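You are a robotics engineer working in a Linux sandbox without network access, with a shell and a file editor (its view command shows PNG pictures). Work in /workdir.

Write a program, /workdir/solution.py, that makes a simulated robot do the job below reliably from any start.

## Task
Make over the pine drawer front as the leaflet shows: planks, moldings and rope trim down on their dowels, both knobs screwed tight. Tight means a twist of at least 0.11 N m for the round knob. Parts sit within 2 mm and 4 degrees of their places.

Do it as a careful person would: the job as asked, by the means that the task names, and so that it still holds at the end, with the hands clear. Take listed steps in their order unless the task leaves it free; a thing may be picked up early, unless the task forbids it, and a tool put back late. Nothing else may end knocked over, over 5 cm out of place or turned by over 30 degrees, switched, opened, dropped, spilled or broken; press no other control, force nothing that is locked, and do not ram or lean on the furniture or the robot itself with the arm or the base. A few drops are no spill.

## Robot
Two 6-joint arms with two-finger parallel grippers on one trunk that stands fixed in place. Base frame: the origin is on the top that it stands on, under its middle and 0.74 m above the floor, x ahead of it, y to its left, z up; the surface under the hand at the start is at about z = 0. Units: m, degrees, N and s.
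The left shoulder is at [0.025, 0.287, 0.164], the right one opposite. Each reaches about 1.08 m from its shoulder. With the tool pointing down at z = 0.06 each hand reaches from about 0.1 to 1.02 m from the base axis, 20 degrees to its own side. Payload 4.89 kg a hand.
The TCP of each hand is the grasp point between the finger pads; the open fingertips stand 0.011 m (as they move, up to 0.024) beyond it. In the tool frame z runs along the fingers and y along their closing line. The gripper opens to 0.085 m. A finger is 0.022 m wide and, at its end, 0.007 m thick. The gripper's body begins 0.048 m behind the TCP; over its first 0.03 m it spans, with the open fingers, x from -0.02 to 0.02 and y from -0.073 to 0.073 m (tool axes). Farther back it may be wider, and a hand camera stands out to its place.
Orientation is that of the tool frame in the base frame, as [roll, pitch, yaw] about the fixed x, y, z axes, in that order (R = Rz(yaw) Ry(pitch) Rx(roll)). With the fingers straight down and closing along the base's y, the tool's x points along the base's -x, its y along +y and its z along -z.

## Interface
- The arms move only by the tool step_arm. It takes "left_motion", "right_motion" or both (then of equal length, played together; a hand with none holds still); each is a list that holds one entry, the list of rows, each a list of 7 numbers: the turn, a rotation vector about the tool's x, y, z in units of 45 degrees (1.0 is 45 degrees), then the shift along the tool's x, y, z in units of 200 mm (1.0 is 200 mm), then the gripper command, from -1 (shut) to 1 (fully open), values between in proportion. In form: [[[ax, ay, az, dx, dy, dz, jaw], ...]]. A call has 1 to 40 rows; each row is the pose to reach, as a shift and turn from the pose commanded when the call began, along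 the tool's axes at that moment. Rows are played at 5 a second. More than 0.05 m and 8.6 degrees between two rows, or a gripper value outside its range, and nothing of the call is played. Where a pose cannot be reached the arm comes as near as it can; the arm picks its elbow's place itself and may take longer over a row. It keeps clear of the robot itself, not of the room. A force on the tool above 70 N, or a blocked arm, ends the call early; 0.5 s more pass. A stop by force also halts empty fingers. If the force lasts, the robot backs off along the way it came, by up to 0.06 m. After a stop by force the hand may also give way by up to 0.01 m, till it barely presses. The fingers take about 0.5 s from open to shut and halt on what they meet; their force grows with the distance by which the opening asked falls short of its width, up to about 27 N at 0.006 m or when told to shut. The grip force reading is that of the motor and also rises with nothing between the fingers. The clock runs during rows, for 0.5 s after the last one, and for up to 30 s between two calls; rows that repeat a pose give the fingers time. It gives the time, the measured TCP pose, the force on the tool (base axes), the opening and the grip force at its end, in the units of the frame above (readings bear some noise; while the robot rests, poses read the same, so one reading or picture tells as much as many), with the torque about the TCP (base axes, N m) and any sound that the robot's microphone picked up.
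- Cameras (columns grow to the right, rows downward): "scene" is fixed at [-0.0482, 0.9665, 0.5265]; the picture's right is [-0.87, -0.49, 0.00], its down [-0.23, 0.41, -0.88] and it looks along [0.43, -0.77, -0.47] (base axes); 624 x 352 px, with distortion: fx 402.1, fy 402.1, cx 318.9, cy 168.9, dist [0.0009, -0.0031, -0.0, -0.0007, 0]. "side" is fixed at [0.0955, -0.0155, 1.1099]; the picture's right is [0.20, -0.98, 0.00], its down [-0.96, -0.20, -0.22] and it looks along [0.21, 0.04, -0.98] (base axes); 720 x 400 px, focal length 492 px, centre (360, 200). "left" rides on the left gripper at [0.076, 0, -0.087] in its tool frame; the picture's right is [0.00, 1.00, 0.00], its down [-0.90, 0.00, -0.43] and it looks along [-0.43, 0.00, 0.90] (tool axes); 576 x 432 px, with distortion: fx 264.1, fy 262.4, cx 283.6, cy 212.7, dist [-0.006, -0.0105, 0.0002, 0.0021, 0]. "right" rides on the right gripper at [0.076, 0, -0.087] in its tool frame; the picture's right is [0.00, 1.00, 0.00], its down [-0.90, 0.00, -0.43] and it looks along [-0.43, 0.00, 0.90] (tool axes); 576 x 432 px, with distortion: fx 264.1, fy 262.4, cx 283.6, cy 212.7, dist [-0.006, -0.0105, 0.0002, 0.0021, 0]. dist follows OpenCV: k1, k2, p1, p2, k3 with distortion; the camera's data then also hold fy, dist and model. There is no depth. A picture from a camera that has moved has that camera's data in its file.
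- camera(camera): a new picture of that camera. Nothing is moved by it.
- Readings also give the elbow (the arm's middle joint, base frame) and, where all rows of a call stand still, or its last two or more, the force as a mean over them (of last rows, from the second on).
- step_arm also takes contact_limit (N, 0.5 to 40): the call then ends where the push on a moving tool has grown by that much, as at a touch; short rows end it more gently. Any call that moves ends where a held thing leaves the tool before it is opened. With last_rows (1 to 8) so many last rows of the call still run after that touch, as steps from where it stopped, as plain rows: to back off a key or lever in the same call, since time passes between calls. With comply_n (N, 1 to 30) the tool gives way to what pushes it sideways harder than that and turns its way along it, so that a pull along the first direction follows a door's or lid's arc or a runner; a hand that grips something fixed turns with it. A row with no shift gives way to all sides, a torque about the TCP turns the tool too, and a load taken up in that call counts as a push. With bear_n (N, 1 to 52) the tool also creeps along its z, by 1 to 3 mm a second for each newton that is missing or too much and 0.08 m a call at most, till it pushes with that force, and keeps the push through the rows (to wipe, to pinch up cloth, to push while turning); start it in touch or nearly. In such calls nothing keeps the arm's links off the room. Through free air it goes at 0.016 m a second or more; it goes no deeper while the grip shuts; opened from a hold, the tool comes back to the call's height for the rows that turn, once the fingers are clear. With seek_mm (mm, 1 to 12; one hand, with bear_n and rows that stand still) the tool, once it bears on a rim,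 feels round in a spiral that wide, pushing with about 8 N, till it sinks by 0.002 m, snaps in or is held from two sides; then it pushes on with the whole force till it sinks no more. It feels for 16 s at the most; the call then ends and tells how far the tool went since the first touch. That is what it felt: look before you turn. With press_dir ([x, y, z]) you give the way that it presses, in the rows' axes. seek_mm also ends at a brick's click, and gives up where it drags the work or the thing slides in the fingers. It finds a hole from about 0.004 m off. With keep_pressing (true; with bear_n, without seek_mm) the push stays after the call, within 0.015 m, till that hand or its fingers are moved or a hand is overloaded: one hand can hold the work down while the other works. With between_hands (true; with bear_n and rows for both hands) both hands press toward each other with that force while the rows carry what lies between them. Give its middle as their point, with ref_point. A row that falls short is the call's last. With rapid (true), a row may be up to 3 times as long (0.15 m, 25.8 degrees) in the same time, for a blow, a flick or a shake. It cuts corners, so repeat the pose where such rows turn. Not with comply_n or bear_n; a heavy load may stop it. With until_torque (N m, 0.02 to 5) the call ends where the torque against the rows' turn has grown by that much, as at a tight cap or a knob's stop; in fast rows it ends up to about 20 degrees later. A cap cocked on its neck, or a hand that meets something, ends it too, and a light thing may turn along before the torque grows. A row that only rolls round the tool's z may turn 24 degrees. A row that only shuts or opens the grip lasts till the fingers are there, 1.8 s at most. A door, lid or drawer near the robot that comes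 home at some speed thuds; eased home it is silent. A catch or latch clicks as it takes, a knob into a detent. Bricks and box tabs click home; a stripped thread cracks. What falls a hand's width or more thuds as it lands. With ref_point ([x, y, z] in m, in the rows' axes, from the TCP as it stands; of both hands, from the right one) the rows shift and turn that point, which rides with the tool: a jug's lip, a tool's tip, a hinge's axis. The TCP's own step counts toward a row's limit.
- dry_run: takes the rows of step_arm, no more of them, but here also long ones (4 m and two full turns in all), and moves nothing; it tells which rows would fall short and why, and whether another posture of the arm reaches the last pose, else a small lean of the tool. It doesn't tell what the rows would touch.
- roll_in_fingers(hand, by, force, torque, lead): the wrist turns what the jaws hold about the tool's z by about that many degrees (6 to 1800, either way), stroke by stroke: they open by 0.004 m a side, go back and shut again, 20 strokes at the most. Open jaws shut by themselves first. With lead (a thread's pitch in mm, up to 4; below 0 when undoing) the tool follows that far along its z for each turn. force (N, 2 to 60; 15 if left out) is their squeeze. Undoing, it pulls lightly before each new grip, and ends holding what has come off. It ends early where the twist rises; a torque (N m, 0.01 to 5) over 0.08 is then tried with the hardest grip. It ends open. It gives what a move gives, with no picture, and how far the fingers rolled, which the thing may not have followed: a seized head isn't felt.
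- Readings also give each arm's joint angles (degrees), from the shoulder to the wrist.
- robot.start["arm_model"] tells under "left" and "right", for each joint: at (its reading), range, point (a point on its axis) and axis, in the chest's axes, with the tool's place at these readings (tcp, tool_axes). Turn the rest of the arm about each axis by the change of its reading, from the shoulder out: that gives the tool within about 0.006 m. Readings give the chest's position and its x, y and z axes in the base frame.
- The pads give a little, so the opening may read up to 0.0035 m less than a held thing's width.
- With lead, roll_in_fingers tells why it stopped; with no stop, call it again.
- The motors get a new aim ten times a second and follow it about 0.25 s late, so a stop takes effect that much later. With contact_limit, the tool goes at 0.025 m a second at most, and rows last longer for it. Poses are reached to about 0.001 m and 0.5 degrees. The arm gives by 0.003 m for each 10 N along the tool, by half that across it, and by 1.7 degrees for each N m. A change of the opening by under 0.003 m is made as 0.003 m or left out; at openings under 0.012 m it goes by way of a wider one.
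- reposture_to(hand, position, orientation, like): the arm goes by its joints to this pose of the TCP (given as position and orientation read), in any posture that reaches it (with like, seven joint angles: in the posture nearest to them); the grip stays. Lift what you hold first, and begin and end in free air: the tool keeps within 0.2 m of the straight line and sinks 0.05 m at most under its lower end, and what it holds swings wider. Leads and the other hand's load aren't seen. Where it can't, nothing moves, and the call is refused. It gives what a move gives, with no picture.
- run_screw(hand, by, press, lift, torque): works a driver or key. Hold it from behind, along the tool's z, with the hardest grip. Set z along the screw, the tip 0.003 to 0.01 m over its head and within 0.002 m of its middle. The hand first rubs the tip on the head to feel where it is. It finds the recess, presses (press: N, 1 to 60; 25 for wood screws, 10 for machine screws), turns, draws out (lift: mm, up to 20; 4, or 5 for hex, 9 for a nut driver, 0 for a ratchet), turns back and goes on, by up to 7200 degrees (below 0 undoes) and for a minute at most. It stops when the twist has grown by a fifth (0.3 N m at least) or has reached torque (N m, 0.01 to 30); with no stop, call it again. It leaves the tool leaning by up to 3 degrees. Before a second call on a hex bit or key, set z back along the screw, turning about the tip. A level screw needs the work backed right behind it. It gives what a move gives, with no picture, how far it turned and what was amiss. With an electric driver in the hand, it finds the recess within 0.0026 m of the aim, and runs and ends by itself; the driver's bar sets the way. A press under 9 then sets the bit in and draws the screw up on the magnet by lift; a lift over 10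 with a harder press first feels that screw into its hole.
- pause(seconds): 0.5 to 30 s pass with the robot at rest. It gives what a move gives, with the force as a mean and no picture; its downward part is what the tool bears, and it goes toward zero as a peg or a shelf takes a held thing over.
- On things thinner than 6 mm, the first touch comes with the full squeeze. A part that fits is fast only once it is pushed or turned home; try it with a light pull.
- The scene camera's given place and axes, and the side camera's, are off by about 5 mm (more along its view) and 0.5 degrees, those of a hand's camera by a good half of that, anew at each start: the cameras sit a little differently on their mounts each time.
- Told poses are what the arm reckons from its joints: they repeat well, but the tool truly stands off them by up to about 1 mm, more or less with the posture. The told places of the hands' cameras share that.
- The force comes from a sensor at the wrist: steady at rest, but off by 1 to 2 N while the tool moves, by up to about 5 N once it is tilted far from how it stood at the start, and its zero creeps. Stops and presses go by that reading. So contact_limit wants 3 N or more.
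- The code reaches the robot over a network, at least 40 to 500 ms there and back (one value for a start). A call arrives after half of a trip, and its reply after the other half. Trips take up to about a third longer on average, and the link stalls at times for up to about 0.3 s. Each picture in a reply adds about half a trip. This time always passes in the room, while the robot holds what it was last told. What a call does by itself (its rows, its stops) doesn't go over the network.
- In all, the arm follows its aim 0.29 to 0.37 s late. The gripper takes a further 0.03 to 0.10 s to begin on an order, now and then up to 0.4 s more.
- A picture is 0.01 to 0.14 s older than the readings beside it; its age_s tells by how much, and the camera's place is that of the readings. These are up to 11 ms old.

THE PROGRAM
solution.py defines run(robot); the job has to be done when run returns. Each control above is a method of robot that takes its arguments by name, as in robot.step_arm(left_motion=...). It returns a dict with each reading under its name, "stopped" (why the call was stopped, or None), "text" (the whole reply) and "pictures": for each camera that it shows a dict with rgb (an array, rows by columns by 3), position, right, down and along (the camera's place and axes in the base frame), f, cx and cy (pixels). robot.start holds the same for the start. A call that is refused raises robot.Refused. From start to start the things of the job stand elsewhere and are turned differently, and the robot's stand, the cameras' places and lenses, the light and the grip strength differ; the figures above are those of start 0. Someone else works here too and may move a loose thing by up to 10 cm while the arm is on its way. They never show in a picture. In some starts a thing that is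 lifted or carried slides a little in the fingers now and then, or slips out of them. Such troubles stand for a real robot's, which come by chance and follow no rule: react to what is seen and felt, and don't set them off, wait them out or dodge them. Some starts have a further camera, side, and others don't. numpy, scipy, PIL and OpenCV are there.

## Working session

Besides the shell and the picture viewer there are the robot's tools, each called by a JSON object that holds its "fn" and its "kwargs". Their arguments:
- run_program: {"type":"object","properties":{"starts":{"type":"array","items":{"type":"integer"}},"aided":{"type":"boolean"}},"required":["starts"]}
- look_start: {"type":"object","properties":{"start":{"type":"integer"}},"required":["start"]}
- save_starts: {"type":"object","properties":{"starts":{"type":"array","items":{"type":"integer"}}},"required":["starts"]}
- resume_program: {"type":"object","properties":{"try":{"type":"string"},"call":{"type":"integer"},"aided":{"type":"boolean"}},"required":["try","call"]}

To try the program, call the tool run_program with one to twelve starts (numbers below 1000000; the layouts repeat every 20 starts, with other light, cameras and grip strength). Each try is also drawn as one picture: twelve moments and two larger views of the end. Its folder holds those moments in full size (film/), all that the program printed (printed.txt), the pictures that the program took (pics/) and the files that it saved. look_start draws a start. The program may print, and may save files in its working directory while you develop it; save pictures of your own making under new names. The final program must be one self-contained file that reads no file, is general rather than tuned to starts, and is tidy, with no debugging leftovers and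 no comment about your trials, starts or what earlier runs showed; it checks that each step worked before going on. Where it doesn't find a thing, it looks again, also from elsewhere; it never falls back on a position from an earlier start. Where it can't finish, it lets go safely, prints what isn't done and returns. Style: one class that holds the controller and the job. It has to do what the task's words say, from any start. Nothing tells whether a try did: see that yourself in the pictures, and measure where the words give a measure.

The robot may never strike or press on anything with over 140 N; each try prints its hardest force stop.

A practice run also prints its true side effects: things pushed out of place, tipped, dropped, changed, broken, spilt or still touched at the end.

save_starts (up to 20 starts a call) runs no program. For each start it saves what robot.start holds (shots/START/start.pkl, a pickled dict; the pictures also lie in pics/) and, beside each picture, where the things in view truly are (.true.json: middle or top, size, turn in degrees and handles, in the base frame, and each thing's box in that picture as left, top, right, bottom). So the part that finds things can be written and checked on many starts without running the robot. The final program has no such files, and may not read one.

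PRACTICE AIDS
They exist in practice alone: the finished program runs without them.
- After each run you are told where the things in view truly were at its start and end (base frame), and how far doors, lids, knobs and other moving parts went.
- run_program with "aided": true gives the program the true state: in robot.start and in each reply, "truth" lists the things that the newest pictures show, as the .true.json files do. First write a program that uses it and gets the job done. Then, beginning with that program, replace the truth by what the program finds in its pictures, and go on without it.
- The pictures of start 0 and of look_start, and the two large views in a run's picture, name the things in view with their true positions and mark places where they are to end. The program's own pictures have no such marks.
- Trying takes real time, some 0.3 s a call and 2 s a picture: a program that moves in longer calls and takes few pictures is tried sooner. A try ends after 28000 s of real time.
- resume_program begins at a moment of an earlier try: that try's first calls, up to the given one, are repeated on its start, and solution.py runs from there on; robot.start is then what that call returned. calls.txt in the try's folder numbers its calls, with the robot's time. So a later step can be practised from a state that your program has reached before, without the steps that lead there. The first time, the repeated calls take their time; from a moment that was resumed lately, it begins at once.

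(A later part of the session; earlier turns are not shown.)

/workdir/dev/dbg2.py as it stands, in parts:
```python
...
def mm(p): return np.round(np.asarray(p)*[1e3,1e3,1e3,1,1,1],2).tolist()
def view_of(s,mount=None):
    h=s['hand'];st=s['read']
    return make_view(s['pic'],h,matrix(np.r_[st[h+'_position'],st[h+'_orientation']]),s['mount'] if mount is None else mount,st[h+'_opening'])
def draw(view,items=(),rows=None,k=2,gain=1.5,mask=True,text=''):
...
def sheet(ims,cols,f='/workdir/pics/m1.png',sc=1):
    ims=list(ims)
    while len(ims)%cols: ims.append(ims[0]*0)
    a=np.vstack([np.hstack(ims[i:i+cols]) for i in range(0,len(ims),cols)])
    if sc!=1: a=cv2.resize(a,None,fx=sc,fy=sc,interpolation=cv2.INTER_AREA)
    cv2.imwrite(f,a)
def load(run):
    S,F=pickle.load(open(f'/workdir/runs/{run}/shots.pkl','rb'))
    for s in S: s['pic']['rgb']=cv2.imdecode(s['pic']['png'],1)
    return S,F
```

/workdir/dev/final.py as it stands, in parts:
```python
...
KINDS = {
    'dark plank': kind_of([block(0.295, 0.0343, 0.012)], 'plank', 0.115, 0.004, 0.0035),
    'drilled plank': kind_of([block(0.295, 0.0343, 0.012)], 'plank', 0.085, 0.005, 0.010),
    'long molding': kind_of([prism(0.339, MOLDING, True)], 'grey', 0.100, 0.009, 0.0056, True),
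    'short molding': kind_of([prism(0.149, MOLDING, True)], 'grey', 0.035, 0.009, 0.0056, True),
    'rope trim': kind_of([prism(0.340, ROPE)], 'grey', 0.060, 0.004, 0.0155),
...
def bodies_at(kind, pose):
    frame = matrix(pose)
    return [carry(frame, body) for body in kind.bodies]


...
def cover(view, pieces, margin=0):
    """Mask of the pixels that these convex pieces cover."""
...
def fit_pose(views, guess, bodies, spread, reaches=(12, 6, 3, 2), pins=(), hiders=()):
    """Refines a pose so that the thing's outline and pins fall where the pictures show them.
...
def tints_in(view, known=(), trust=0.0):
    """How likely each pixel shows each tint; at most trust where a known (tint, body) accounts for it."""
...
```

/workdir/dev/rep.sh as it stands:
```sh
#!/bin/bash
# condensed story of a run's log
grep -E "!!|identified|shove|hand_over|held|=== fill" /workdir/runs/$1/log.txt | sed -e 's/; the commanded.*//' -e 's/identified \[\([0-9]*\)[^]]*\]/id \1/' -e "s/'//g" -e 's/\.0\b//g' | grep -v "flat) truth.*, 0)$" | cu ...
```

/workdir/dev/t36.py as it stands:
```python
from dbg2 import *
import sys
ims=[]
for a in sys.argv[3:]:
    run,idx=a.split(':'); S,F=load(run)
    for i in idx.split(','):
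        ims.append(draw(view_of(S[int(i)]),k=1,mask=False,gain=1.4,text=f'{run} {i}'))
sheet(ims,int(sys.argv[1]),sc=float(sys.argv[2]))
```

{"fn": "run_program", "kwargs": {"starts": [62,87,70,65,66,68,69,71], "aided": true}}

```text
start 62: the program ran to its end; ended at 4574 s after 2255 calls; force stops 0; side effects: none; picture: runs/038_start62/film.png
truly, at the start (base frame, m): pine drawer front middle [0.307, 0.055, 0.028], turned 87.0 degrees; long molding middle [0.454, 0.1, 0.018], turned -86.0 degrees; long molding middle [0.506, 0.076, 0.018], turned 90.0 degrees; short molding middle [0.317, -0.144, 0.018], turned -180.0 degrees; short molding middle [0.317, -0.199, 0.018], turned 0.0 degrees; drilled plank middle [0.375, 0.371, 0.015], turned 0.0 degrees; dark plank middle [0.375, 0.304, 0.015], turned 0.0 degrees; dark plank middle [0.375, 0.438, 0.015], turned 0.0 degrees; rope trim middle [0.387, -0.269, 0.017], turned 0.0 degrees; round knob middle [0.452, -0.144, 0.026], turned -90.0 degrees; round knob middle [0.452, -0.206, 0.026], turned -90.0 degrees; drawer front leaflet middle [0.682, 0.076, 0.133], turned -90.0 degrees; drawer front work board middle [0.387, 0.076, 0.005], turned -90.0 degrees
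truly, at the end (base frame, m): pine drawer front middle [0.304, 0.053, 0.028], turned 86.0 degrees; long molding middle [0.232, 0.058, 0.036], turned -94.0 degrees; long molding middle [0.36, 0.05, 0.036], turned 86.0 degrees; short molding middle [0.306, 0.213, 0.036], turned 176.0 degrees; short molding middle [0.286, -0.105, 0.036], turned -4.0 degrees; drilled plank middle [0.296, 0.053, 0.033], turned 86.0 degrees; dark plank middle [0.261, 0.056, 0.033], turned -94.0 degrees; dark plank middle [0.331, 0.051, 0.033], turned -94.0 degrees; rope trim middle [0.38, 0.049, 0.035], turned 86.0 degrees; round knob middle [0.291, -0.031, 0.056], turned 17.0 degrees; round knob middle [0.361, 0.172, 0.061], turned -41.0 degrees
drilled plank: test drop: the held thing left the tool
drilled plank: the drilled plank lay askew and is laid flat first
long molding: test drop: the held thing left the tool
long molding: the long molding lay askew and is laid flat first
short molding: test drop: the held thing left the tool
short molding: the short molding lay askew and is laid flat first
short molding: the short molding lay askew and is laid flat first
rope trim: test drop: the held thing left the tool
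rope trim: the drawer front is not where it was
knob: test drop: the held thing left the tool
knob: the knob lay askew and is laid flat first
knob: the knob lay askew and is laid flat first
knob: the drawer front is not where it was
knob: test drop: the held thing left the tool
knob: no knob is found
knob: no knob is found
knob: no knob is found
knob: no knob is found
knob: no knob is found
knob: no knob is found
knob: no knob is found
knob: no knob is found
knob: no knob is found
knob: no knob is found
knob: no knob is found
Not done: knob

start 87: the program ran to its end; ended at 2618 s after 1124 calls; force stops 0; side effects: none; picture: runs/038_start87/film.png
truly, at the start (base frame, m): pine drawer front middle [0.272, 0.076, 0.028], turned -90.0 degrees; long molding middle [0.403, 0.076, 0.018], turned -90.0 degrees; long molding middle [0.449, 0.057, 0.018], turned 93.0 degrees; short molding middle [0.267, -0.144, 0.018], turned -180.0 degrees; short molding middle [0.267, -0.199, 0.018], turned 0.0 degrees; drilled plank middle [0.325, 0.371, 0.015], turned 0.0 degrees; dark plank middle [0.325, 0.304, 0.015], turned 0.0 degrees; dark plank middle [0.325, 0.438, 0.015], turned 0.0 degrees; rope trim middle [0.337, -0.269, 0.017], turned 0.0 degrees; round knob middle [0.402, -0.144, 0.026], turned -90.0 degrees; round knob middle [0.417, -0.204, 0.026], turned -69.0 degrees; drawer front leaflet middle [0.628, 0.069, 0.133], turned -90.0 degrees; drawer front work board middle [0.337, 0.076, 0.005], turned -90.0 degrees
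truly, at the end (base frame, m): pine drawer front middle [0.269, 0.074, 0.028], turned -91.0 degrees; long molding middle [0.213, 0.075, 0.036], turned -91.0 degrees; long molding middle [0.341, 0.073, 0.036], turned 89.0 degrees; short molding middle [0.275, -0.085, 0.036], turned -1.0 degrees; short molding middle [0.278, 0.233, 0.036], turned 179.0 degrees; drilled plank middle [0.276, 0.074, 0.033], turned -90.0 degrees; dark plank middle [0.312, 0.073, 0.033], turned -90.0 degrees; dark plank middle [0.242, 0.074, 0.033], turned -91.0 degrees; rope trim middle [0.193, 0.074, 0.035], turned 89.0 degrees; round knob middle [0.278, 0.159, 0.056], turned -100.0 degrees; round knob middle [0.276, -0.011, 0.056], turned -15.0 degrees
dark plank: the dark plank has moved
long molding: test drop: the held thing left the tool
long molding: the long molding lay askew and is laid flat first
short molding: test drop: the held thing left the tool
short molding: the short molding lay askew and is laid flat first
rope trim: test drop: the held thing left the tool
rope trim: the rope trim lay askew and is laid flat first
knob: test drop: the held thing left the tool
knob: the fingers had no room beside the knob
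knob: the fingers had no room beside the knob
knob: the knob lay askew and is laid flat first
knob: test drop: the held thing left the tool
knob: the knob lay askew and is laid flat first
The drawer front is made over.

start 70: the program ran to its end; ended at 2793 s after 1236 calls; force stops 0; side effects: none; picture: runs/038_start70/film.png
truly, at the start (base frame, m): pine drawer front middle [0.272, 0.076, 0.028], turned -90.0 degrees; long molding middle [0.403, 0.076, 0.018], turned -90.0 degrees; long molding middle [0.456, 0.076, 0.018], turned 90.0 degrees; short molding middle [0.267, -0.144, 0.018], turned -180.0 degrees; short molding middle [0.267, -0.199, 0.018], turned 0.0 degrees; drilled plank middle [0.325, 0.371, 0.015], turned 0.0 degrees; dark plank middle [0.325, 0.304, 0.015], turned 0.0 degrees; dark plank middle [0.325, 0.438, 0.015], turned 0.0 degrees; rope trim middle [0.337, -0.269, 0.017], turned 0.0 degrees; round knob middle [0.402, -0.144, 0.026], turned -90.0 degrees; round knob middle [0.417, -0.202, 0.026], turned 129.0 degrees; drawer front leaflet middle [0.633, 0.101, 0.133], turned -90.0 degrees; drawer front work board middle [0.337, 0.076, 0.005], turned -90.0 degrees
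truly, at the end (base frame, m): pine drawer front middle [0.27, 0.074, 0.028], turned -90.0 degrees; long molding middle [0.342, 0.074, 0.036], turned 90.0 degrees; long molding middle [0.214, 0.074, 0.036], turned -90.0 degrees; short molding middle [0.279, 0.233, 0.036], turned 180.0 degrees; short molding middle [0.277, -0.085, 0.036], turned 0.0 degrees; drilled plank middle [0.277, 0.074, 0.033], turned -90.0 degrees; dark plank middle [0.313, 0.074, 0.033], turned -90.0 degrees; dark plank middle [0.243, 0.074, 0.033], turned -90.0 degrees; rope trim middle [0.194, 0.074, 0.035], turned 90.0 degrees; round knob middle [0.278, 0.159, 0.056], turned 11.0 degrees; round knob middle [0.277, -0.011, 0.056], turned 155.0 degrees
dark plank: stopped in row 8 (left hand): the held thing left the tool; the commanded pose is now the measured one
dark plank: the dark plank lay askew and is laid flat first
dark plank: test drop: the held thing left the tool
dark plank: the dark plank lay askew and is laid flat first
drilled plank: test drop: the held thing left the tool
drilled plank: the drilled plank is not gripped well
drilled plank: the drilled plank lay askew and is laid flat first
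long molding: test drop: the held thing left the tool
long molding: the long molding lay askew and is laid flat first
long molding: test drop: the held thing left the tool
long molding: the long molding lay askew and is laid flat first
short molding: test drop: the held thing left the tool
short molding: the short molding lay askew and is laid flat first
short molding: test drop: the held thing left the tool
short molding: the short molding lay askew and is laid flat first
The drawer front is made over.

start 65: the program ran to its end; ended at 3117 s after 1205 calls; force stops 0; side effects: none; picture: runs/038_start65/film.png
truly, at the start (base frame, m): pine drawer front middle [0.303, 0.072, 0.028], turned -89.0 degrees; long molding middle [0.434, 0.076, 0.018], turned -89.0 degrees; long molding middle [0.488, 0.077, 0.018], turned 91.0 degrees; short molding middle [0.304, -0.147, 0.018], turned -179.0 degrees; short molding middle [0.306, -0.203, 0.018], turned 1.0 degrees; drilled plank middle [0.349, 0.369, 0.015], turned 1.0 degrees; dark plank middle [0.351, 0.302, 0.015], turned 1.0 degrees; dark plank middle [0.346, 0.5, 0.015], turned 160.0 degrees; rope trim middle [0.377, -0.271, 0.017], turned 1.0 degrees; round knob middle [0.439, -0.144, 0.026], turned -89.0 degrees; round knob middle [0.441, -0.206, 0.026], turned -89.0 degrees; drawer front leaflet middle [0.682, 0.076, 0.133], turned -90.0 degrees
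truly, at the end (base frame, m): pine drawer front middle [0.3, 0.069, 0.028], turned -89.0 degrees; long molding middle [0.244, 0.069, 0.036], turned -89.0 degrees; long molding middle [0.372, 0.07, 0.036], turned 91.0 degrees; short molding middle [0.31, -0.09, 0.036], turned 1.0 degrees; short molding middle [0.305, 0.229, 0.036], turned -179.0 degrees; drilled plank middle [0.308, 0.07, 0.033], turned -89.0 degrees; dark plank middle [0.343, 0.07, 0.033], turned -89.0 degrees; dark plank middle [0.273, 0.069, 0.033], turned -89.0 degrees; rope trim middle [0.224, 0.068, 0.035], turned 91.0 degrees; round knob middle [0.306, 0.154, 0.056], turned -87.0 degrees; round knob middle [0.309, -0.015, 0.056], turned -109.0 degrees
dark plank: test drop: the held thing left the tool
dark plank: the dark plank lay askew and is laid flat first
dark plank: test drop: the held thing left the tool
dark plank: the dark plank lay askew and is laid flat first
laying aside: stopped in row 6 (left hand): the held thing left the tool; the commanded pose is now the measured one
drilled plank: test drop: the held thing left the tool
drilled plank: the drilled plank lay askew and is laid flat first
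long molding: test drop: the held thing left the tool
long molding: the long molding lay askew and is laid flat first
long molding: the long molding lay askew and is laid flat first
short molding: test drop: the held thing left the tool
short molding: the short molding lay askew and is laid flat first
short molding: test drop: the held thing left the tool
short molding: the short molding lay askew and is laid flat first
The drawer front is made over.

start 66: the program ran to its end; ended at 3060 s after 1709 calls; force stops 0; side effects: none; picture: runs/038_start66/film.png
truly, at the start (base frame, m): pine drawer front middle [0.292, 0.07, 0.028], turned -90.0 degrees; long molding middle [0.423, 0.069, 0.018], turned -90.0 degrees; long molding middle [0.476, 0.068, 0.018], turned 90.0 degrees; short molding middle [0.285, -0.15, 0.018], turned 180.0 degrees; short molding middle [0.285, -0.205, 0.018], turned 0.0 degrees; drilled plank middle [0.348, 0.365, 0.015], turned 0.0 degrees; dark plank middle [0.347, 0.298, 0.015], turned 0.0 degrees; dark plank middle [0.348, 0.432, 0.015], turned 0.0 degrees; rope trim middle [0.354, -0.276, 0.017], turned 0.0 degrees; round knob middle [0.42, -0.151, 0.026], turned -90.0 degrees; round knob middle [0.42, -0.213, 0.026], turned -90.0 degrees; drawer front leaflet middle [0.679, 0.047, 0.133], turned -89.0 degrees; drawer front work board middle [0.357, 0.069, 0.005], turned -90.0 degrees
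truly, at the end (base frame, m): pine drawer front middle [0.292, 0.069, 0.028], turned -90.0 degrees; long molding middle [0.364, 0.068, 0.036], turned -91.0 degrees; long molding middle [0.236, 0.069, 0.036], turned -90.0 degrees; short molding middle [0.414, 0.034, 0.018], turned -89.0 degrees; short molding middle [0.304, 0.275, 0.018], turned 0.0 degrees; drilled plank middle [0.301, 0.068, 0.033], turned -90.0 degrees; dark plank middle [0.266, 0.068, 0.033], turned -90.0 degrees; dark plank middle [0.336, 0.068, 0.033], turned -90.0 degrees; rope trim middle [0.354, -0.276, 0.017], turned 0.0 degrees; round knob middle [0.42, -0.151, 0.026], turned -90.0 degrees; round knob middle [0.42, -0.213, 0.026], turned -90.0 degrees
dark plank: stopped in row 5 (left hand): the held thing left the tool; the commanded pose is now the measured one
dark plank: test drop: the held thing left the tool
dark plank: stopped in row 3 (left hand): the held thing left the tool; the commanded pose is now the measured one
dark plank: the dark plank lay askew and is laid flat first
long molding: test drop: the held thing left the tool
long molding: test drop: the held thing left the tool
long molding: the long molding lay askew and is laid flat first
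long molding: the long molding has moved
long molding: stopped in row 5 (left hand): the held thing left the tool; the commanded pose is now the measured one
long molding: the long molding lay askew and is laid flat first
short molding: test drop: the held thing left the tool
short molding: the short molding lay askew and is laid flat first
short molding: the short molding does not go onto its pins
short molding: the short molding does not go onto its pins
short molding: the short molding does not go onto its pins
short molding: the short molding does not go onto its pins
short molding: the short molding does not go onto its pins
short molding: the short molding does not go onto its pins
short molding: the short molding does not go onto its pins
short molding: stopped in row 5 (left hand): the held thing left the tool; the commanded pose is now the measured one
short molding: the short molding lay askew and is laid flat first
short molding: the short molding does not go onto its pins
Not done: short molding, short molding, rope trim, knob, knob

start 68: the program ran to its end; ended at 1773 s after 805 calls; force stops 0; side effects: none; picture: runs/038_start68/film.png
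truly, at the start (base frame, m): pine drawer front middle [0.322, 0.076, 0.028], turned -90.0 degrees; long molding middle [0.453, 0.076, 0.018], turned -90.0 degrees; long molding middle [0.506, 0.076, 0.018], turned 90.0 degrees; short molding middle [0.317, -0.144, 0.018], turned -180.0 degrees; short molding middle [0.317, -0.199, 0.018], turned 0.0 degrees; drilled plank middle [0.375, 0.371, 0.015], turned 0.0 degrees; dark plank middle [0.375, 0.304, 0.015], turned 0.0 degrees; dark plank middle [0.382, 0.474, 0.015], turned 161.0 degrees; rope trim middle [0.387, -0.269, 0.017], turned 0.0 degrees; round knob middle [0.452, -0.144, 0.026], turned -90.0 degrees; round knob middle [0.452, -0.206, 0.026], turned -90.0 degrees; drawer front leaflet middle [0.677, 0.081, 0.133], turned -89.0 degrees; drawer front work board middle [0.387, 0.076, 0.005], turned -90.0 degrees
truly, at the end (base frame, m): pine drawer front middle [0.32, 0.074, 0.028], turned -90.0 degrees; long molding middle [0.393, 0.073, 0.036], turned 90.0 degrees; long molding middle [0.265, 0.073, 0.036], turned -90.0 degrees; short molding middle [0.329, -0.086, 0.036], turned 0.0 degrees; short molding middle [0.328, 0.233, 0.036], turned -180.0 degrees; drilled plank middle [0.329, 0.073, 0.033], turned -90.0 degrees; dark plank middle [0.364, 0.073, 0.033], turned -90.0 degrees; dark plank middle [0.294, 0.074, 0.033], turned -90.0 degrees; rope trim middle [0.245, 0.073, 0.035], turned 90.0 degrees; round knob middle [0.328, 0.159, 0.056], turned -8.0 degrees; round knob middle [0.329, -0.011, 0.056], turned -21.0 degrees
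dark plank: test drop: the held thing left the tool
dark plank: the dark plank lay askew and is laid flat first
dark plank: test drop: the held thing left the tool
dark plank: the dark plank lay askew and is laid flat first
drilled plank: test drop: the held thing left the tool
drilled plank: the drilled plank lay askew and is laid flat first
The drawer front is made over.

start 69: the program ran to its end; ended at 3165 s after 1409 calls; force stops 0; side effects: none; picture: runs/038_start69/film.png
truly, at the start (base frame, m): pine drawer front middle [0.293, 0.072, 0.028], turned -91.0 degrees; long molding middle [0.424, 0.07, 0.018], turned -91.0 degrees; long molding middle [0.478, 0.07, 0.018], turned 89.0 degrees; short molding middle [0.286, -0.148, 0.018], turned 179.0 degrees; short molding middle [0.285, -0.203, 0.018], turned -1.0 degrees; drilled plank middle [0.35, 0.366, 0.015], turned -1.0 degrees; dark plank middle [0.349, 0.299, 0.015], turned -1.0 degrees; dark plank middle [0.35, 0.433, 0.015], turned -1.0 degrees; rope trim middle [0.374, -0.263, 0.017], turned 178.0 degrees; round knob middle [0.421, -0.15, 0.026], turned -91.0 degrees; round knob middle [0.42, -0.212, 0.026], turned -91.0 degrees; drawer front leaflet middle [0.668, 0.064, 0.133], turned -88.0 degrees; drawer front work board middle [0.358, 0.071, 0.005], turned -91.0 degrees
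truly, at the end (base frame, m): pine drawer front middle [0.293, 0.072, 0.028], turned -90.0 degrees; long molding middle [0.237, 0.073, 0.036], turned -90.0 degrees; long molding middle [0.364, 0.072, 0.036], turned 90.0 degrees; short molding middle [0.302, 0.231, 0.036], turned 180.0 degrees; short molding middle [0.3, -0.087, 0.036], turned 0.0 degrees; drilled plank middle [0.301, 0.072, 0.033], turned -90.0 degrees; dark plank middle [0.265, 0.072, 0.033], turned 90.0 degrees; dark plank middle [0.335, 0.072, 0.033], turned -90.0 degrees; rope trim middle [0.217, 0.072, 0.035], turned -91.0 degrees; round knob middle [0.361, -0.205, 0.026], turned 88.0 degrees; round knob middle [0.301, 0.157, 0.056], turned -110.0 degrees
dark plank: test drop: the held thing left the tool
dark plank: the dark plank lay askew and is laid flat first
short molding: test drop: the held thing left the tool
short molding: the short molding lay askew and is laid flat first
short molding: test drop: the held thing left the tool
knob: test drop: the held thing left the tool
knob: the knob lay askew and is laid flat first
knob: the knob lay askew and is laid flat first
knob: the knob lay askew and is laid flat first
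knob: the knob lay askew and is laid flat first
knob: the knob lay askew and is laid flat first
knob: the knob lay askew and is laid flat first
knob: the knob lay askew and is laid flat first
knob: the knob lay askew and is laid flat first
knob: the knob lay askew and is laid flat first
knob: the knob lay askew and is laid flat first
knob: the knob lay askew and is laid flat first
knob: the knob lay askew and is laid flat first
knob: the knob lay askew and is laid flat first
knob: the knob lay askew and is laid flat first
knob: the knob lay askew and is laid flat first
Not done: knob

start 71: the program ran to its end; ended at 1627 s after 659 calls; force stops 0; side effects: none; picture: runs/038_start71/film.png
truly, at the start (base frame, m): pine drawer front middle [0.314, 0.071, 0.028], turned -91.0 degrees; long molding middle [0.445, 0.069, 0.018], turned -91.0 degrees; long molding middle [0.499, 0.069, 0.018], turned 89.0 degrees; short molding middle [0.307, -0.149, 0.018], turned 179.0 degrees; short molding middle [0.307, -0.205, 0.018], turned -1.0 degrees; drilled plank middle [0.37, 0.365, 0.015], turned -1.0 degrees; dark plank middle [0.369, 0.298, 0.015], turned -1.0 degrees; dark plank middle [0.371, 0.432, 0.015], turned -1.0 degrees; rope trim middle [0.376, -0.275, 0.017], turned -1.0 degrees; round knob middle [0.451, -0.152, 0.026], turned -1.0 degrees; round knob middle [0.442, -0.213, 0.026], turned -91.0 degrees; drawer front leaflet middle [0.68, 0.102, 0.133], turned -89.0 degrees; drawer front work board middle [0.379, 0.07, 0.005], turned -91.0 degrees
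truly, at the end (base frame, m): pine drawer front middle [0.312, 0.068, 0.028], turned -91.0 degrees; long molding middle [0.256, 0.069, 0.036], turned -91.0 degrees; long molding middle [0.384, 0.068, 0.036], turned 89.0 degrees; short molding middle [0.322, 0.228, 0.036], turned 180.0 degrees; short molding middle [0.318, -0.091, 0.036], turned -1.0 degrees; drilled plank middle [0.32, 0.068, 0.033], turned -91.0 degrees; dark plank middle [0.285, 0.069, 0.033], turned -91.0 degrees; dark plank middle [0.355, 0.068, 0.033], turned -91.0 degrees; rope trim middle [0.237, 0.069, 0.035], turned 89.0 degrees; round knob middle [0.321, 0.153, 0.056], turned -25.0 degrees; round knob middle [0.319, -0.017, 0.056], turned -69.0 degrees
dark plank: test drop: the held thing left the tool
rope trim: test drop: the held thing left the tool
rope trim: the rope trim lay askew and is laid flat first
The drawer front is made over.
```

```bash
cd /workdir/dev; ./rep.sh 038_start69 200 | tail -48; echo; awk '/=== fill knob/{n++} n==8{print}' ../runs/038_start69/log.txt | cut -c1-200
```

```text
[1296]   !! set_knob test drop: the held thing left the tool
[1303] === fill knob call 654 shot 188
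[1367]   id 196 (knob, [366.2, -291.6, 26, 0.1, 178.4, -70.1], ASKEW) truth (round knob, [0.366, -0.292, 0.026], 37, 180)
[1382]   held [-0.4, 0, 8.8, 0, 179.5, 0] 0.0361
[1403] === fill knob call 696 shot 202
[1471]   id 212 (knob, [365.8, -204.9, 26.4, 0.1, 179.5, 14.4], ASKEW) truth (round knob, [0.366, -0.205, 0.026], -32, 180)
[1492]   held [0, 0, 8.9, 0, 179.6, 0] 0.0356
[1513] === fill knob call 746 shot 218
[1577]   id 226 (knob, [363.7, -205.6, 26.3, 0.8, 179.3, 68.7], ASKEW) truth (round knob, [0.364, -0.206, 0.026], -106, 180)
[1592]   held [-0.5, 0, 9.1, 0, 179, 0] 0.0361
[1614] === fill knob call 788 shot 232
[1698]   held [0.4, 0, -42.4, 0, 0, 0] 0.0356
[1927] === fill knob call 867 shot 251
[1946]   id 251 (knob, [360.8, -206.9, 26.6, 0.4, 179.2, -41.5], ASKEW) truth (round knob, [0.361, -0.207, 0.026], -170, 180)
[1966]   held [0.1, 0, 9.5, 0, 179.7, 0] 0.0356
[1987] === fill knob call 895 shot 257
[2052]   id 265 (knob, [360.5, -206.3, 26.7, 0.1, -179.8, -36.6], ASKEW) truth (round knob, [0.36, -0.207, 0.026], 118, 180)
[2073]   held [-0.2, 0, 9.3, 0, -179.6, 0] 0.0363
[2100] === fill knob call 942 shot 271
[2169]   id 281 (knob, [361.5, -204.7, 26.4, -0.3, 179.1, 10.5], ASKEW) truth (round knob, [0.361, -0.205, 0.026], -136, 180)
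[2186]   held [-0.1, 0, 9.3, 0, 179.1, 0] 0.0363
[2208] === fill knob call 990 shot 287
[2272]   id 295 (knob, [362.6, -206.4, 26.7, 0.5, -179.3, 57.1], ASKEW) truth (round knob, [0.363, -0.207, 0.026], 152, 180)
[2292]   held [-0.8, 0, 8.7, 0, 179.9, 0] 0.0361
[2314] === fill knob call 1036 shot 301
[2382]   id 311 (knob, [362.2, -204.1, 26.3, -0.2, 178.8, -9.9], ASKEW) truth (round knob, [0.362, -0.205, 0.026], 74, 180)
[2400]   held [-0.6, 0, 9.1, 0, 178.8, 0] 0.0361
[2421] === fill knob call 1084 shot 317
[2485]   id 325 (knob, [362.7, -206.3, 26.6, 0.4, 179.7, 6.4], ASKEW) truth (round knob, [0.363, -0.207, 0.026], 6, 180)
[2506]   held [-0.6, 0, 9.6, 0, 179.5, 0] 0.0363
[2527] === fill knob call 1130 shot 331
[2595]   id 341 (knob, [362.9, -206.8, 26.7, 0.5, 179.5, 52.4], ASKEW) truth (round knob, [0.363, -0.207, 0.026], -61, 180)
[2616]   held [-0.3, 0, 9.2, 0, 179.1, 0] 0.0361
[2637] === fill knob call 1180 shot 347
[2701]   id 355 (knob, [360.6, -206, 26.3, -0.4, -179.9, -22.3], ASKEW) truth (round knob, [0.361, -0.206, 0.026], -113, 180)
[2715]   held [-0.2, 0, 8.9, 0, 179.9, 0] 0.0363
[2737] === fill knob call 1222 shot 361
[2805]   id 371 (knob, [363.3, -205.9, 26.7, -0.1, 179.8, 71.2], ASKEW) truth (round knob, [0.363, -0.206, 0.026], 167, 180)
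[2825]   held [0.1, 0, 9.3, 0, -179.9, 0] 0.0356
[2852] === fill knob call 1273 shot 377
[2915]   id 385 (knob, [362.8, -204.6, 26.6, -0.4, -179.6, -66.5], ASKEW) truth (round knob, [0.363, -0.205, 0.026], -86, 180)
[2930]   held [-0, 0, 8.8, 0, 179.8, 0] 0.0363
[2951] === fill knob call 1315 shot 391
[3019]   id 401 (knob, [359.3, -206.5, 26.8, -0.3, 179.8, -23.5], ASKEW) truth (round knob, [0.359, -0.207, 0.026], -127, 180)
[3038]   held [-0.3, 0, 9.3, 0, 179.7, 0] 0.0361
[3059] === fill knob call 1363 shot 407
[3123]   id 415 (knob, [360.9, -206.2, 26.2, 0.7, -179.8, 58.1], ASKEW) truth (round knob, [0.361, -0.207, 0.026], 167, 180)
[3144]   held [-0.1, 0, 8.7, 0, 179.8, 0] 0.0356

[2100] === fill knob call 942 shot 271
[2100] > survey call 942
[2133]   fit [271, 272, 273, 274, 275, 276, 277, 278, 279, 280] chg [-0.2, -1.9, 0.0, 0.0, 0.0, -0.0] doubt [0.1, 0.1, 0.0] share 1.00 ends 0.99 pins 5 bias 0.34
[2133]   stock knob [362.0, -204.0, 9.0, 0.0, 0.0, 0.0] 0.84
[2133]   stock knob [346.0, -180.0, 9.0, 0.0, 0.0, 0.0] 0.29
[2133] > find knob call 963
[2169]   fit [281, 282, 283, 284, 285, 286] chg [-4.3, -0.8, 0.0, 0.0, 0.0, 0.0] doubt [0.1, 0.1, 0.0] share 0.51 ends 0.48 pins 0 bias 0.93
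[2169]   search 4505 [361.5, -204.7, 26.4, -0.3, 179.1, 10.5]
[2169]   fit [281, 282, 283, 284, 285, 286] chg [-3.8, 0.7, 0.0, 0.0, 0.0, 0.0] doubt [0.1, 0.1, 0.0] share 0.51 ends 0.47 pins 0 bias 1.00
[2169]   identified [281, 282, 283, 284, 285, 286] ('knob', [361.5, -204.7, 26.4, -0.3, 179.1, 10.5], 'ASKEW') truth ('round knob', [0.361, -0.205, 0.026], -136.0, 180)
[2169] > pick knob  call 976
[2180]   touch above end 0.2 free [361.5, -204.7, 33.4, -0.0, 0.0, 0.1] off [-0.1, -0.1] [0.7, 0.2, -0.1] 0.0484
[2184] > check_unmoved knob call 981
[2186]   held [-0.1, 0.0, 9.3, 0.0, 179.1, 0.0] 0.0363
[2190] > recover call 984
[2190] > lay_aside call 984
[2200]   touch above end 21.0 stopped [355.7, -184.1, 46.1, 0.1, -47.3, -73.2] off [-0.5, -0.0] [0.2, 1.0, -1.4] 0.0363
[2200] > let_go call 987
```

```bash
cd /workdir/dev; awk '/=== fill short/{n++} n>=3&&n<=4{print}' ../runs/038_start66/log.txt | grep -v stock | cut -c1-200; echo; awk '/=== fill knob/{n++} n==6{print}' ../runs/038_start62/log.txt | cut -c1-200
```

```text
[1521] === fill short molding call 784 shot 250
[1521] > survey call 784
[1547]   fit [250, 251, 252, 253, 254, 255, 256, 257] chg [4.2, -1.7, 0.0, 0.0, 0.0, -0.4] doubt [0.1, 0.0, 0.0] share 0.92 ends 0.88 pins 22 bias 0.02
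[1547] > find short molding call 801
[1574]   fit [258, 259, 260, 261, 262, 263] chg [-0.2, 2.2, 0.0, 0.0, 0.0, -0.7] doubt [0.2, 0.0, 0.0] share 0.61 ends 0.18 pins 0 bias 0.11
[1574]   fit [258, 259, 260, 261, 262, 263] chg [0.6, -1.5, 0.0, 0.0, 0.0, -0.8] doubt [0.1, 0.0, 0.0] share 0.98 ends 0.94 pins 0 bias -0.47
[1574]   identified [258, 259, 260, 261, 262, 263] ('short molding', [414.5, 225.4, 17.5, 0.0, 0.0, 269.8], 'flat') truth ('short molding', [0.414, 0.226, 0.018], -90.0, 0)
[1574] > pick short molding  call 813
[1586]   touch above end 0.0 free [414.4, 225.4, 41.1, -0.1, 0.1, 89.9] off [-0.1, 0.0] [-0.9, -0.9, 0.1] 0.0339
[1587] > check_unmoved short molding call 817
[1587]   fit [264] chg [0.0, -0.0, 0.0, 0.0, 0.0, -0.2] doubt [0.0, 0.0, 0.0] share 0.72 ends 0.07 pins 0 bias -0.04
[1589]   held [0.0, 0.0, -33.0, -0.0, 0.0, 180.0] 0.0215
[1592] > set_bar short molding call 821
[1592] > check_level call 821
[1592]   fit [265] chg [0.0, 0.1, 2.5, 0.0, 0.3, -0.1] doubt [0.0, 0.1, 0.4] share 0.99 ends 0.97 pins 0 bias 0.90
[1597]   fit [266] chg [-0.1, 0.0, 0.0, 0.0, 0.0, 0.0] doubt [0.1, 0.1, 0.0] share 1.00 ends 0.00 pins 3 bias 0.43
[1607]   touch above end 18.7 stopped [302.1, 230.8, 76.7, -0.2, -0.2, -0.7] off [0.3, 2.0] [-0.7, 0.7, 1.3] 0.0215
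[1609]   touch above end 13.3 stopped [302.3, 230.3, 70.3, -0.1, -0.2, -0.6] off [0.5, 1.5] [-0.4, 0.1, 1.5] 0.0215
[1619]   touch above end 12.7 stopped [303.5, 228.3, 70.7, 0.0, -0.1, -0.5] off [-0.0, -0.5] [-1.3, -0.4, 1.0] 0.0215
[1621]   touch above end 13.7 stopped [303.6, 228.3, 70.7, 0.0, -0.1, -0.5] off [0.1, -0.5] [-1.7, 0.1, 1.6] 0.0215
[1630]   touch above end 12.1 stopped [299.8, 229.0, 70.1, -0.1, -0.1, -0.5] off [-0.3, 0.2] [-1.3, -0.4, 1.3] 0.0215
[1632]   touch above end 11.9 stopped [300.4, 229.3, 68.9, -0.3, 0.2, -0.5] off [0.3, 0.5] [-1.6, -0.1, 2.9] 0.0215
[1640]   touch above end 13.1 stopped [302.2, 230.6, 71.1, -0.1, 0.0, -0.5] off [0.3, 0.5] [-1.7, 0.3, 1.8] 0.0215
[1642]   touch above end 13.2 stopped [302.4, 230.0, 70.2, 0.1, 0.2, -0.6] off [0.5, -0.1] [-1.0, 0.5, 1.7] 0.0215
[1652]   touch above end 11.9 stopped [301.6, 227.8, 69.9, -0.4, -0.1, -0.6] off [-0.2, 0.3] [-1.9, 0.8, 1.2] 0.0215
[1653]   touch above end 12.7 stopped [301.5, 227.6, 69.7, -0.0, -0.1, -0.6] off [-0.3, 0.1] [-2.0, 1.0, 2.3] 0.0215
[1663]   touch above end 12.5 stopped [305.6, 228.5, 70.5, -0.1, -0.2, -0.6] off [0.4, -0.3] [-1.1, 0.6, 1.4] 0.0215
[1664]   touch above end 13.3 stopped [305.8, 228.4, 70.3, 0.0, 0.1, -0.6] off [0.6, -0.4] [-0.7, 0.9, 2.2] 0.0215
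[1674]   touch above end 11.8 stopped [298.9, 229.4, 69.8, -0.0, 0.0, -0.7] off [0.5, 0.5] [-0.4, 1.2, -0.2] 0.0215
[1676]   touch above end 12.0 stopped [298.9, 228.7, 69.0, -0.0, -0.2, -0.7] off [0.5, -0.2] [0.8, 3.0, 1.4] 0.0215
[1676]   !! set_bar the short molding does not go onto its pins
[1676] > recover call 880
[1676] > lay_aside call 880
[1683]   touch above end 16.4 stopped [309.3, 280.1, 48.4, 0.1, 0.3, 0.1] off [-0.7, 0.1] [-1.7, 0.6, 0.5] 0.0215
[1683] > let_go call 883
[1690] === fill short molding call 886 shot 267
[1690] > survey call 886
[1720]   fit [267, 268, 269, 270, 271, 272, 273, 274, 275, 276] chg [0.5, -1.6, 0.0, 0.0, 0.0, -0.3] doubt [0.1, 0.0, 0.0] share 0.92 ends 0.85 pins 28 bias -0.01
[1720] > find short molding call 907
[1751]   fit [277, 278, 279, 280, 281, 282] chg [0.9, 1.0, 0.0, 0.0, 0.0, 1.1] doubt [0.2, 0.0, 0.0] share 0.52 ends 0.16 pins 0 bias 0.37
[1751]   fit [277, 278, 279, 280, 281, 282] chg [-1.1, -0.4, 0.0, 0.0, 0.0, 1.1] doubt [0.1, 0.0, 0.0] share 0.99 ends 0.97 pins 0 bias -0.23
[1751]   identified [277, 278, 279, 280, 281, 282] ('short molding', [311.1, 280.4, 17.5, 0.0, 0.0, 181.1], 'flat') truth ('short molding', [0.311, 0.281, 0.018], -179.0, 0)
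[1751] > pick short molding  call 920
[1756]   touch above end 0.1 free [311.5, 280.3, 41.2, -0.2, -0.1, 1.2] off [0.4, -0.1] [-1.8, -0.9, 0.9] 0.0339
[1762] > check_unmoved short molding call 927
[1762]   fit [283] chg [0.0, -0.1, 0.0, 0.0, 0.0, -0.4] doubt [0.0, 0.0, 0.0] share 0.85 ends 0.58 pins 0 bias 0.11
[1764]   held [-0.1, 0.0, -32.8, 0.0, 0.0, 180.0] 0.0215
[1768] > set_bar short molding call 931
[1768] > check_level call 931
[1768]   fit [284] chg [0.0, 0.2, -0.0, 0.0, 1.6, -0.3] doubt [0.0, 0.1, 0.4] share 0.98 ends 0.91 pins 0 bias 0.10
[1771]   fit [285] chg [-0.0, -0.1, 0.0, 0.0, 0.0, 0.0] doubt [0.1, 0.1, 0.0] share 1.00 ends 0.00 pins 3 bias 0.45
[1781]   touch above end 19.0 stopped [301.9, 230.5, 76.8, -0.1, 0.1, -0.6] off [0.1, 2.0] [-1.9, 0.9, 1.3] 0.0215
[1783]   touch above end 13.2 stopped [302.2, 230.1, 70.0, 0.3, -0.3, -0.7] off [0.4, 1.6] [-1.9, 0.7, 2.5] 0.0215
[1789]   touch above end 12.6 stopped [303.7, 228.7, 70.4, -0.0, 0.1, -0.6] off [0.2, 0.3] [-1.8, 0.9, 1.3] 0.0215
[1790]   touch above end 13.5 stopped [304.1, 228.0, 70.3, 0.0, 0.0, -0.1] off [0.6, -0.4] [-1.1, 0.4, 0.6] 0.0215
[1801]   touch above end 12.0 stopped [300.8, 228.3, 69.8, -0.0, -0.4, -0.4] off [0.7, -0.2] [-1.6, 0.1, 1.5] 0.0215
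[1802]   touch above end 12.3 stopped [300.8, 228.5, 69.1, -0.3, -0.4, -0.5] off [0.7, 0.0] [-1.3, 0.5, 2.8] 0.0215
[1812]   touch above end 11.8 stopped [301.5, 229.9, 69.6, -0.1, 0.3, -0.5] off [-0.3, 0.1] [-2.5, -0.6, 0.5] 0.0215
[1814]   touch above end 12.5 stopped [301.5, 229.6, 69.3, -0.2, -0.0, -0.3] off [-0.3, -0.2] [-2.8, -0.3, 1.2] 0.0215
[1823]   touch above end 12.0 stopped [301.7, 227.5, 69.8, -0.1, 0.1, -0.5] off [-0.1, 0.3] [-2.1, 0.8, 0.5] 0.0215
[1825]   touch above end 12.8 stopped [301.6, 227.6, 69.6, -0.1, 0.1, -0.5] off [-0.2, 0.4] [-2.9, 0.9, 1.8] 0.0215
[1831]   touch above end 13.0 stopped [305.0, 229.1, 70.8, -0.1, 0.0, -0.4] off [-0.2, 0.7] [-1.7, 0.0, 1.6] 0.0215
[1832]   touch above end 13.5 stopped [305.1, 228.4, 70.3, 0.2, -0.1, -1.0] off [-0.1, -0.0] [-2.5, 0.8, 2.4] 0.0215
[1842]   touch above end 12.1 stopped [299.2, 229.4, 69.9, 0.2, 0.0, -0.6] off [0.8, 0.9] [-1.0, 1.3, -0.2] 0.0215
[1844]   touch above end 12.0 stopped [299.7, 228.8, 68.8, 0.1, -0.4, -0.6] off [1.3, 0.3] [0.2, 3.5, 2.2] 0.0215
[1844]   !! set_bar the short molding does not go onto its pins
[1844] > recover call 985
[1844] > lay_aside call 985
[1851]   touch above end 17.4 stopped [299.5, 277.6, 49.2, 0.1, 0.2, 0.0] off [-0.6, -0.4] [-1.2, 0.5, -0.4] 0.0215
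[1851] > let_go call 988

[2252] === fill knob call 1094 shot 309
[2252] > survey call 1094
[2278]   fit [309, 310, 311, 312, 313, 314, 315, 316] chg [-1.2, 0.0, 0.0, 0.0, 0.0, -0.5] doubt [0.1, 0.1, 0.0] share 0.98 ends 0.98 pins 3 bias -0.12
[2278]   stock knob [350.0, 178.0, 27.0, 0.0, 0.0, 0.0] 0.44
[2278]   stock knob [230.0, 640.0, 9.0, 0.0, 0.0, 0.0] 0.23
[2278] > find knob call 1111
[2311]   search -85 [361.6, 172.4, 61.4, -0.9, -5.1, -78.6]
[2311]   identified [317, 318, 319, 320, 321, 322] None truth ('round knob', [0.361, 0.172, 0.061], -41.0, 0)
[2341]   search 0 [236.4, 660.0, 47.7, 0.7, 112.1, 73.7]
[2341]   identified [323, 324, 325, 326, 327, 328] None truth ('yellow soap', [0.247, 0.873, 0.014], 102.0, 0)
[2341]   !! find no knob is found
[2341] > recover call 1137
```

```bash
cd /workdir/dev; ./rep.sh 038_start66 200 | awk '/^\[(7|8|9)[0-9][0-9]\]|^\[1[0-5][0-9][0-9]\]/' | head -40; python3 t36.py 3 0.9 038_start66:251,254,266,285 038_start62:317,321
```

```text
[707]   held [0.4, 0, -33.1, -0, -0, -0] 0.0215
[712]   !! set_bar test drop: the held thing left the tool
[719] === fill long molding call 386 shot 120
[782] === fill long molding call 415 shot 131
[802]   id 131 None truth (long molding, [0.364, 0.069, 0.036], -91, 0)
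[849]   held [0.1, 0, -32.9, -0, 0, -180] 0.0215
[856]   !! set_bar test drop: the held thing left the tool
[863] === fill long molding call 457 shot 145
[923]   id 153 (long molding, [357.9, 42.1, 52.3, 1.5, -0.1, 156.8], ASKEW) truth (long molding, [0.358, 0.042, 0.053], 157, 0)
[943]   held [-0.2, 0, -26, 0, -0, -180] 0.0215
[966] === fill long molding call 501 shot 159
[1032]   !! check_unmoved the long molding has moved
[1037] === fill long molding call 539 shot 176
[1110]   held [-0, 0, -33, -0, -0, -0] 0.0215
[1115]   !! set_bar stopped in row 5 (left hand): the held thing left the tool
[1121] === fill long molding call 585 shot 192
[1184]   id 202 (long molding, [338.4, 257.1, 44.1, 75.8, -8.3, -90.8], ASKEW) truth (long molding, [0.337, 0.257, 0.044], -91, 90)
[1211]   held [-0.3, 8.5, -22, 90, 0, 0] 0.0171
[1214] > hand_over call 629
[1231]   held [49.8, 0, -28.8, 0, 0, -0] 0.0215
[1257] === fill long molding call 644 shot 208
[1332]   held [0.1, 0, -33, 0, 0, -180] 0.0215
[1375] === fill short molding call 705 shot 226
[1404]   held [-0.6, 0, -32.9, 0, -0, 180] 0.0215
[1411]   !! set_bar test drop: the held thing left the tool
[1418] === fill short molding call 733 shot 234
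[1480]   id 244 (short molding, [356.5, 136.9, 50.8, -2.2, 0.1, 179.7], ASKEW) truth (short molding, [0.356, 0.137, 0.053], 180, 0)
[1499]   held [0.1, 0, -27.1, -0, 0, -180] 0.0215
[1521] === fill short molding call 784 shot 250
[1589]   held [0, 0, -33, -0, 0, 180] 0.0215
```

View /workdir/pics/m1.png

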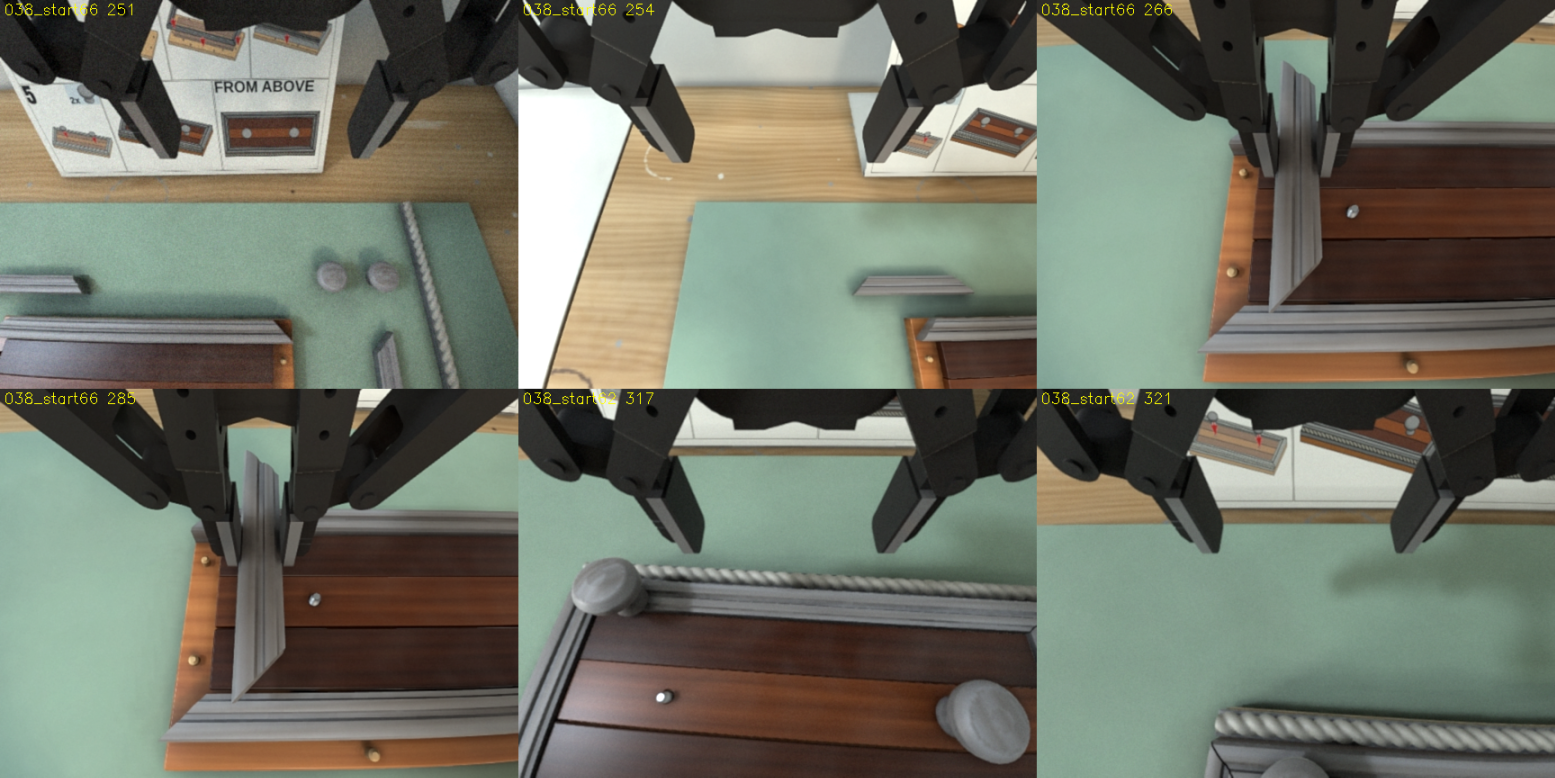

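```bash
cd /workdir/dev; cat > t42.py <<'EOF'
from dbg2 import *
S,F=load('038_start62'); I=pickle.load(open('/workdir/runs/038_start62/ids.pkl','rb'))
r=[r for r in I if r['views'][0]==317][0]; g,names,known,gr=r['args']; k=KINDS['knob']
pose=np.array([.361,.172,.0435,0,0,0]); ims=[]
for i in r['views']:
    v=view_of(S[i]); b=cv2.blur(v.image.sum(2),(3,3)); lit=np.clip(b/np.median(b[~v.gripper])/0.2-0.8,0,1)
    L=(tints_in(v,known,0.45)[...,4]-0.47)*lit*~v.gripper; px=L[cover(v,bodies_at(k,pose))]
    print(i,len(px),px[px>0].sum(),px[px<-0.03].sum(),px.sum())
    ims.append(draw(v,[(k.bodies,pose)],k=1,gain=1.4,text=str(i)))
    ims.append(np.ascontiguousarray(np.uint8(np.dstack([L*240+128]*3))[::-1,::-1]))
f=fit_pose([view_of(S[i]) for i in r['views']],pose,k.bodies,(0.004,0.004,0.004,0,0,0),(8,5,3,2)); print(mm(f.pose),f.share,f.ends)
sheet(ims,4,sc=0.7)
EOF
python3 t42.py; awk '/=== fill long/{n++} n==2{print}' ../runs/038_start66/log.txt | grep -v stock | cut -c1-200
```

```text
317 4434 30.669056 -27.726725 -82.25812
318 3711 80.352325 -12.277174 -1.7687416
319 4484 109.72271 -15.150767 11.222832
320 1192 0.0 0.0 -23.790144
321 1072 0.0 0.0 -21.44001
322 1833 0.0 0.0 -35.519863
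[361.68, 172.38, 43.92, 0.0, 0.0, 0.0] 0.8821705426356589 0.8459214501510574
[719] === fill long molding call 386 shot 120
[719] > survey call 386
[748]   fit [120, 121, 122, 123, 124, 125, 126, 127, 128, 129] chg [0.5, -1.5, 0.0, 0.0, 0.0, -0.3] doubt [0.1, 0.0, 0.0] share 0.80 ends 0.99 pins 34 bias -0.39
[748] > press_home long molding call 407
[773]   touch above end 7.2 stopped [365.5, 168.5, 68.0, 0.1, 0.0, -90.5] off [0.1, -0.3] [0.1, -0.7, 2.0] 0.0
[778]   touch above end 7.0 stopped [363.5, -30.5, 67.8, 0.1, 0.0, -90.5] off [-0.0, 0.7] [-0.4, -0.5, 1.3] 0.0
[782]   fit [130] chg [-0.5, -0.2, 0.0, 0.0, 0.0, -0.0] doubt [0.0, 0.1, 0.0] share 0.96 ends 0.00 pins 6 bias 0.29
```

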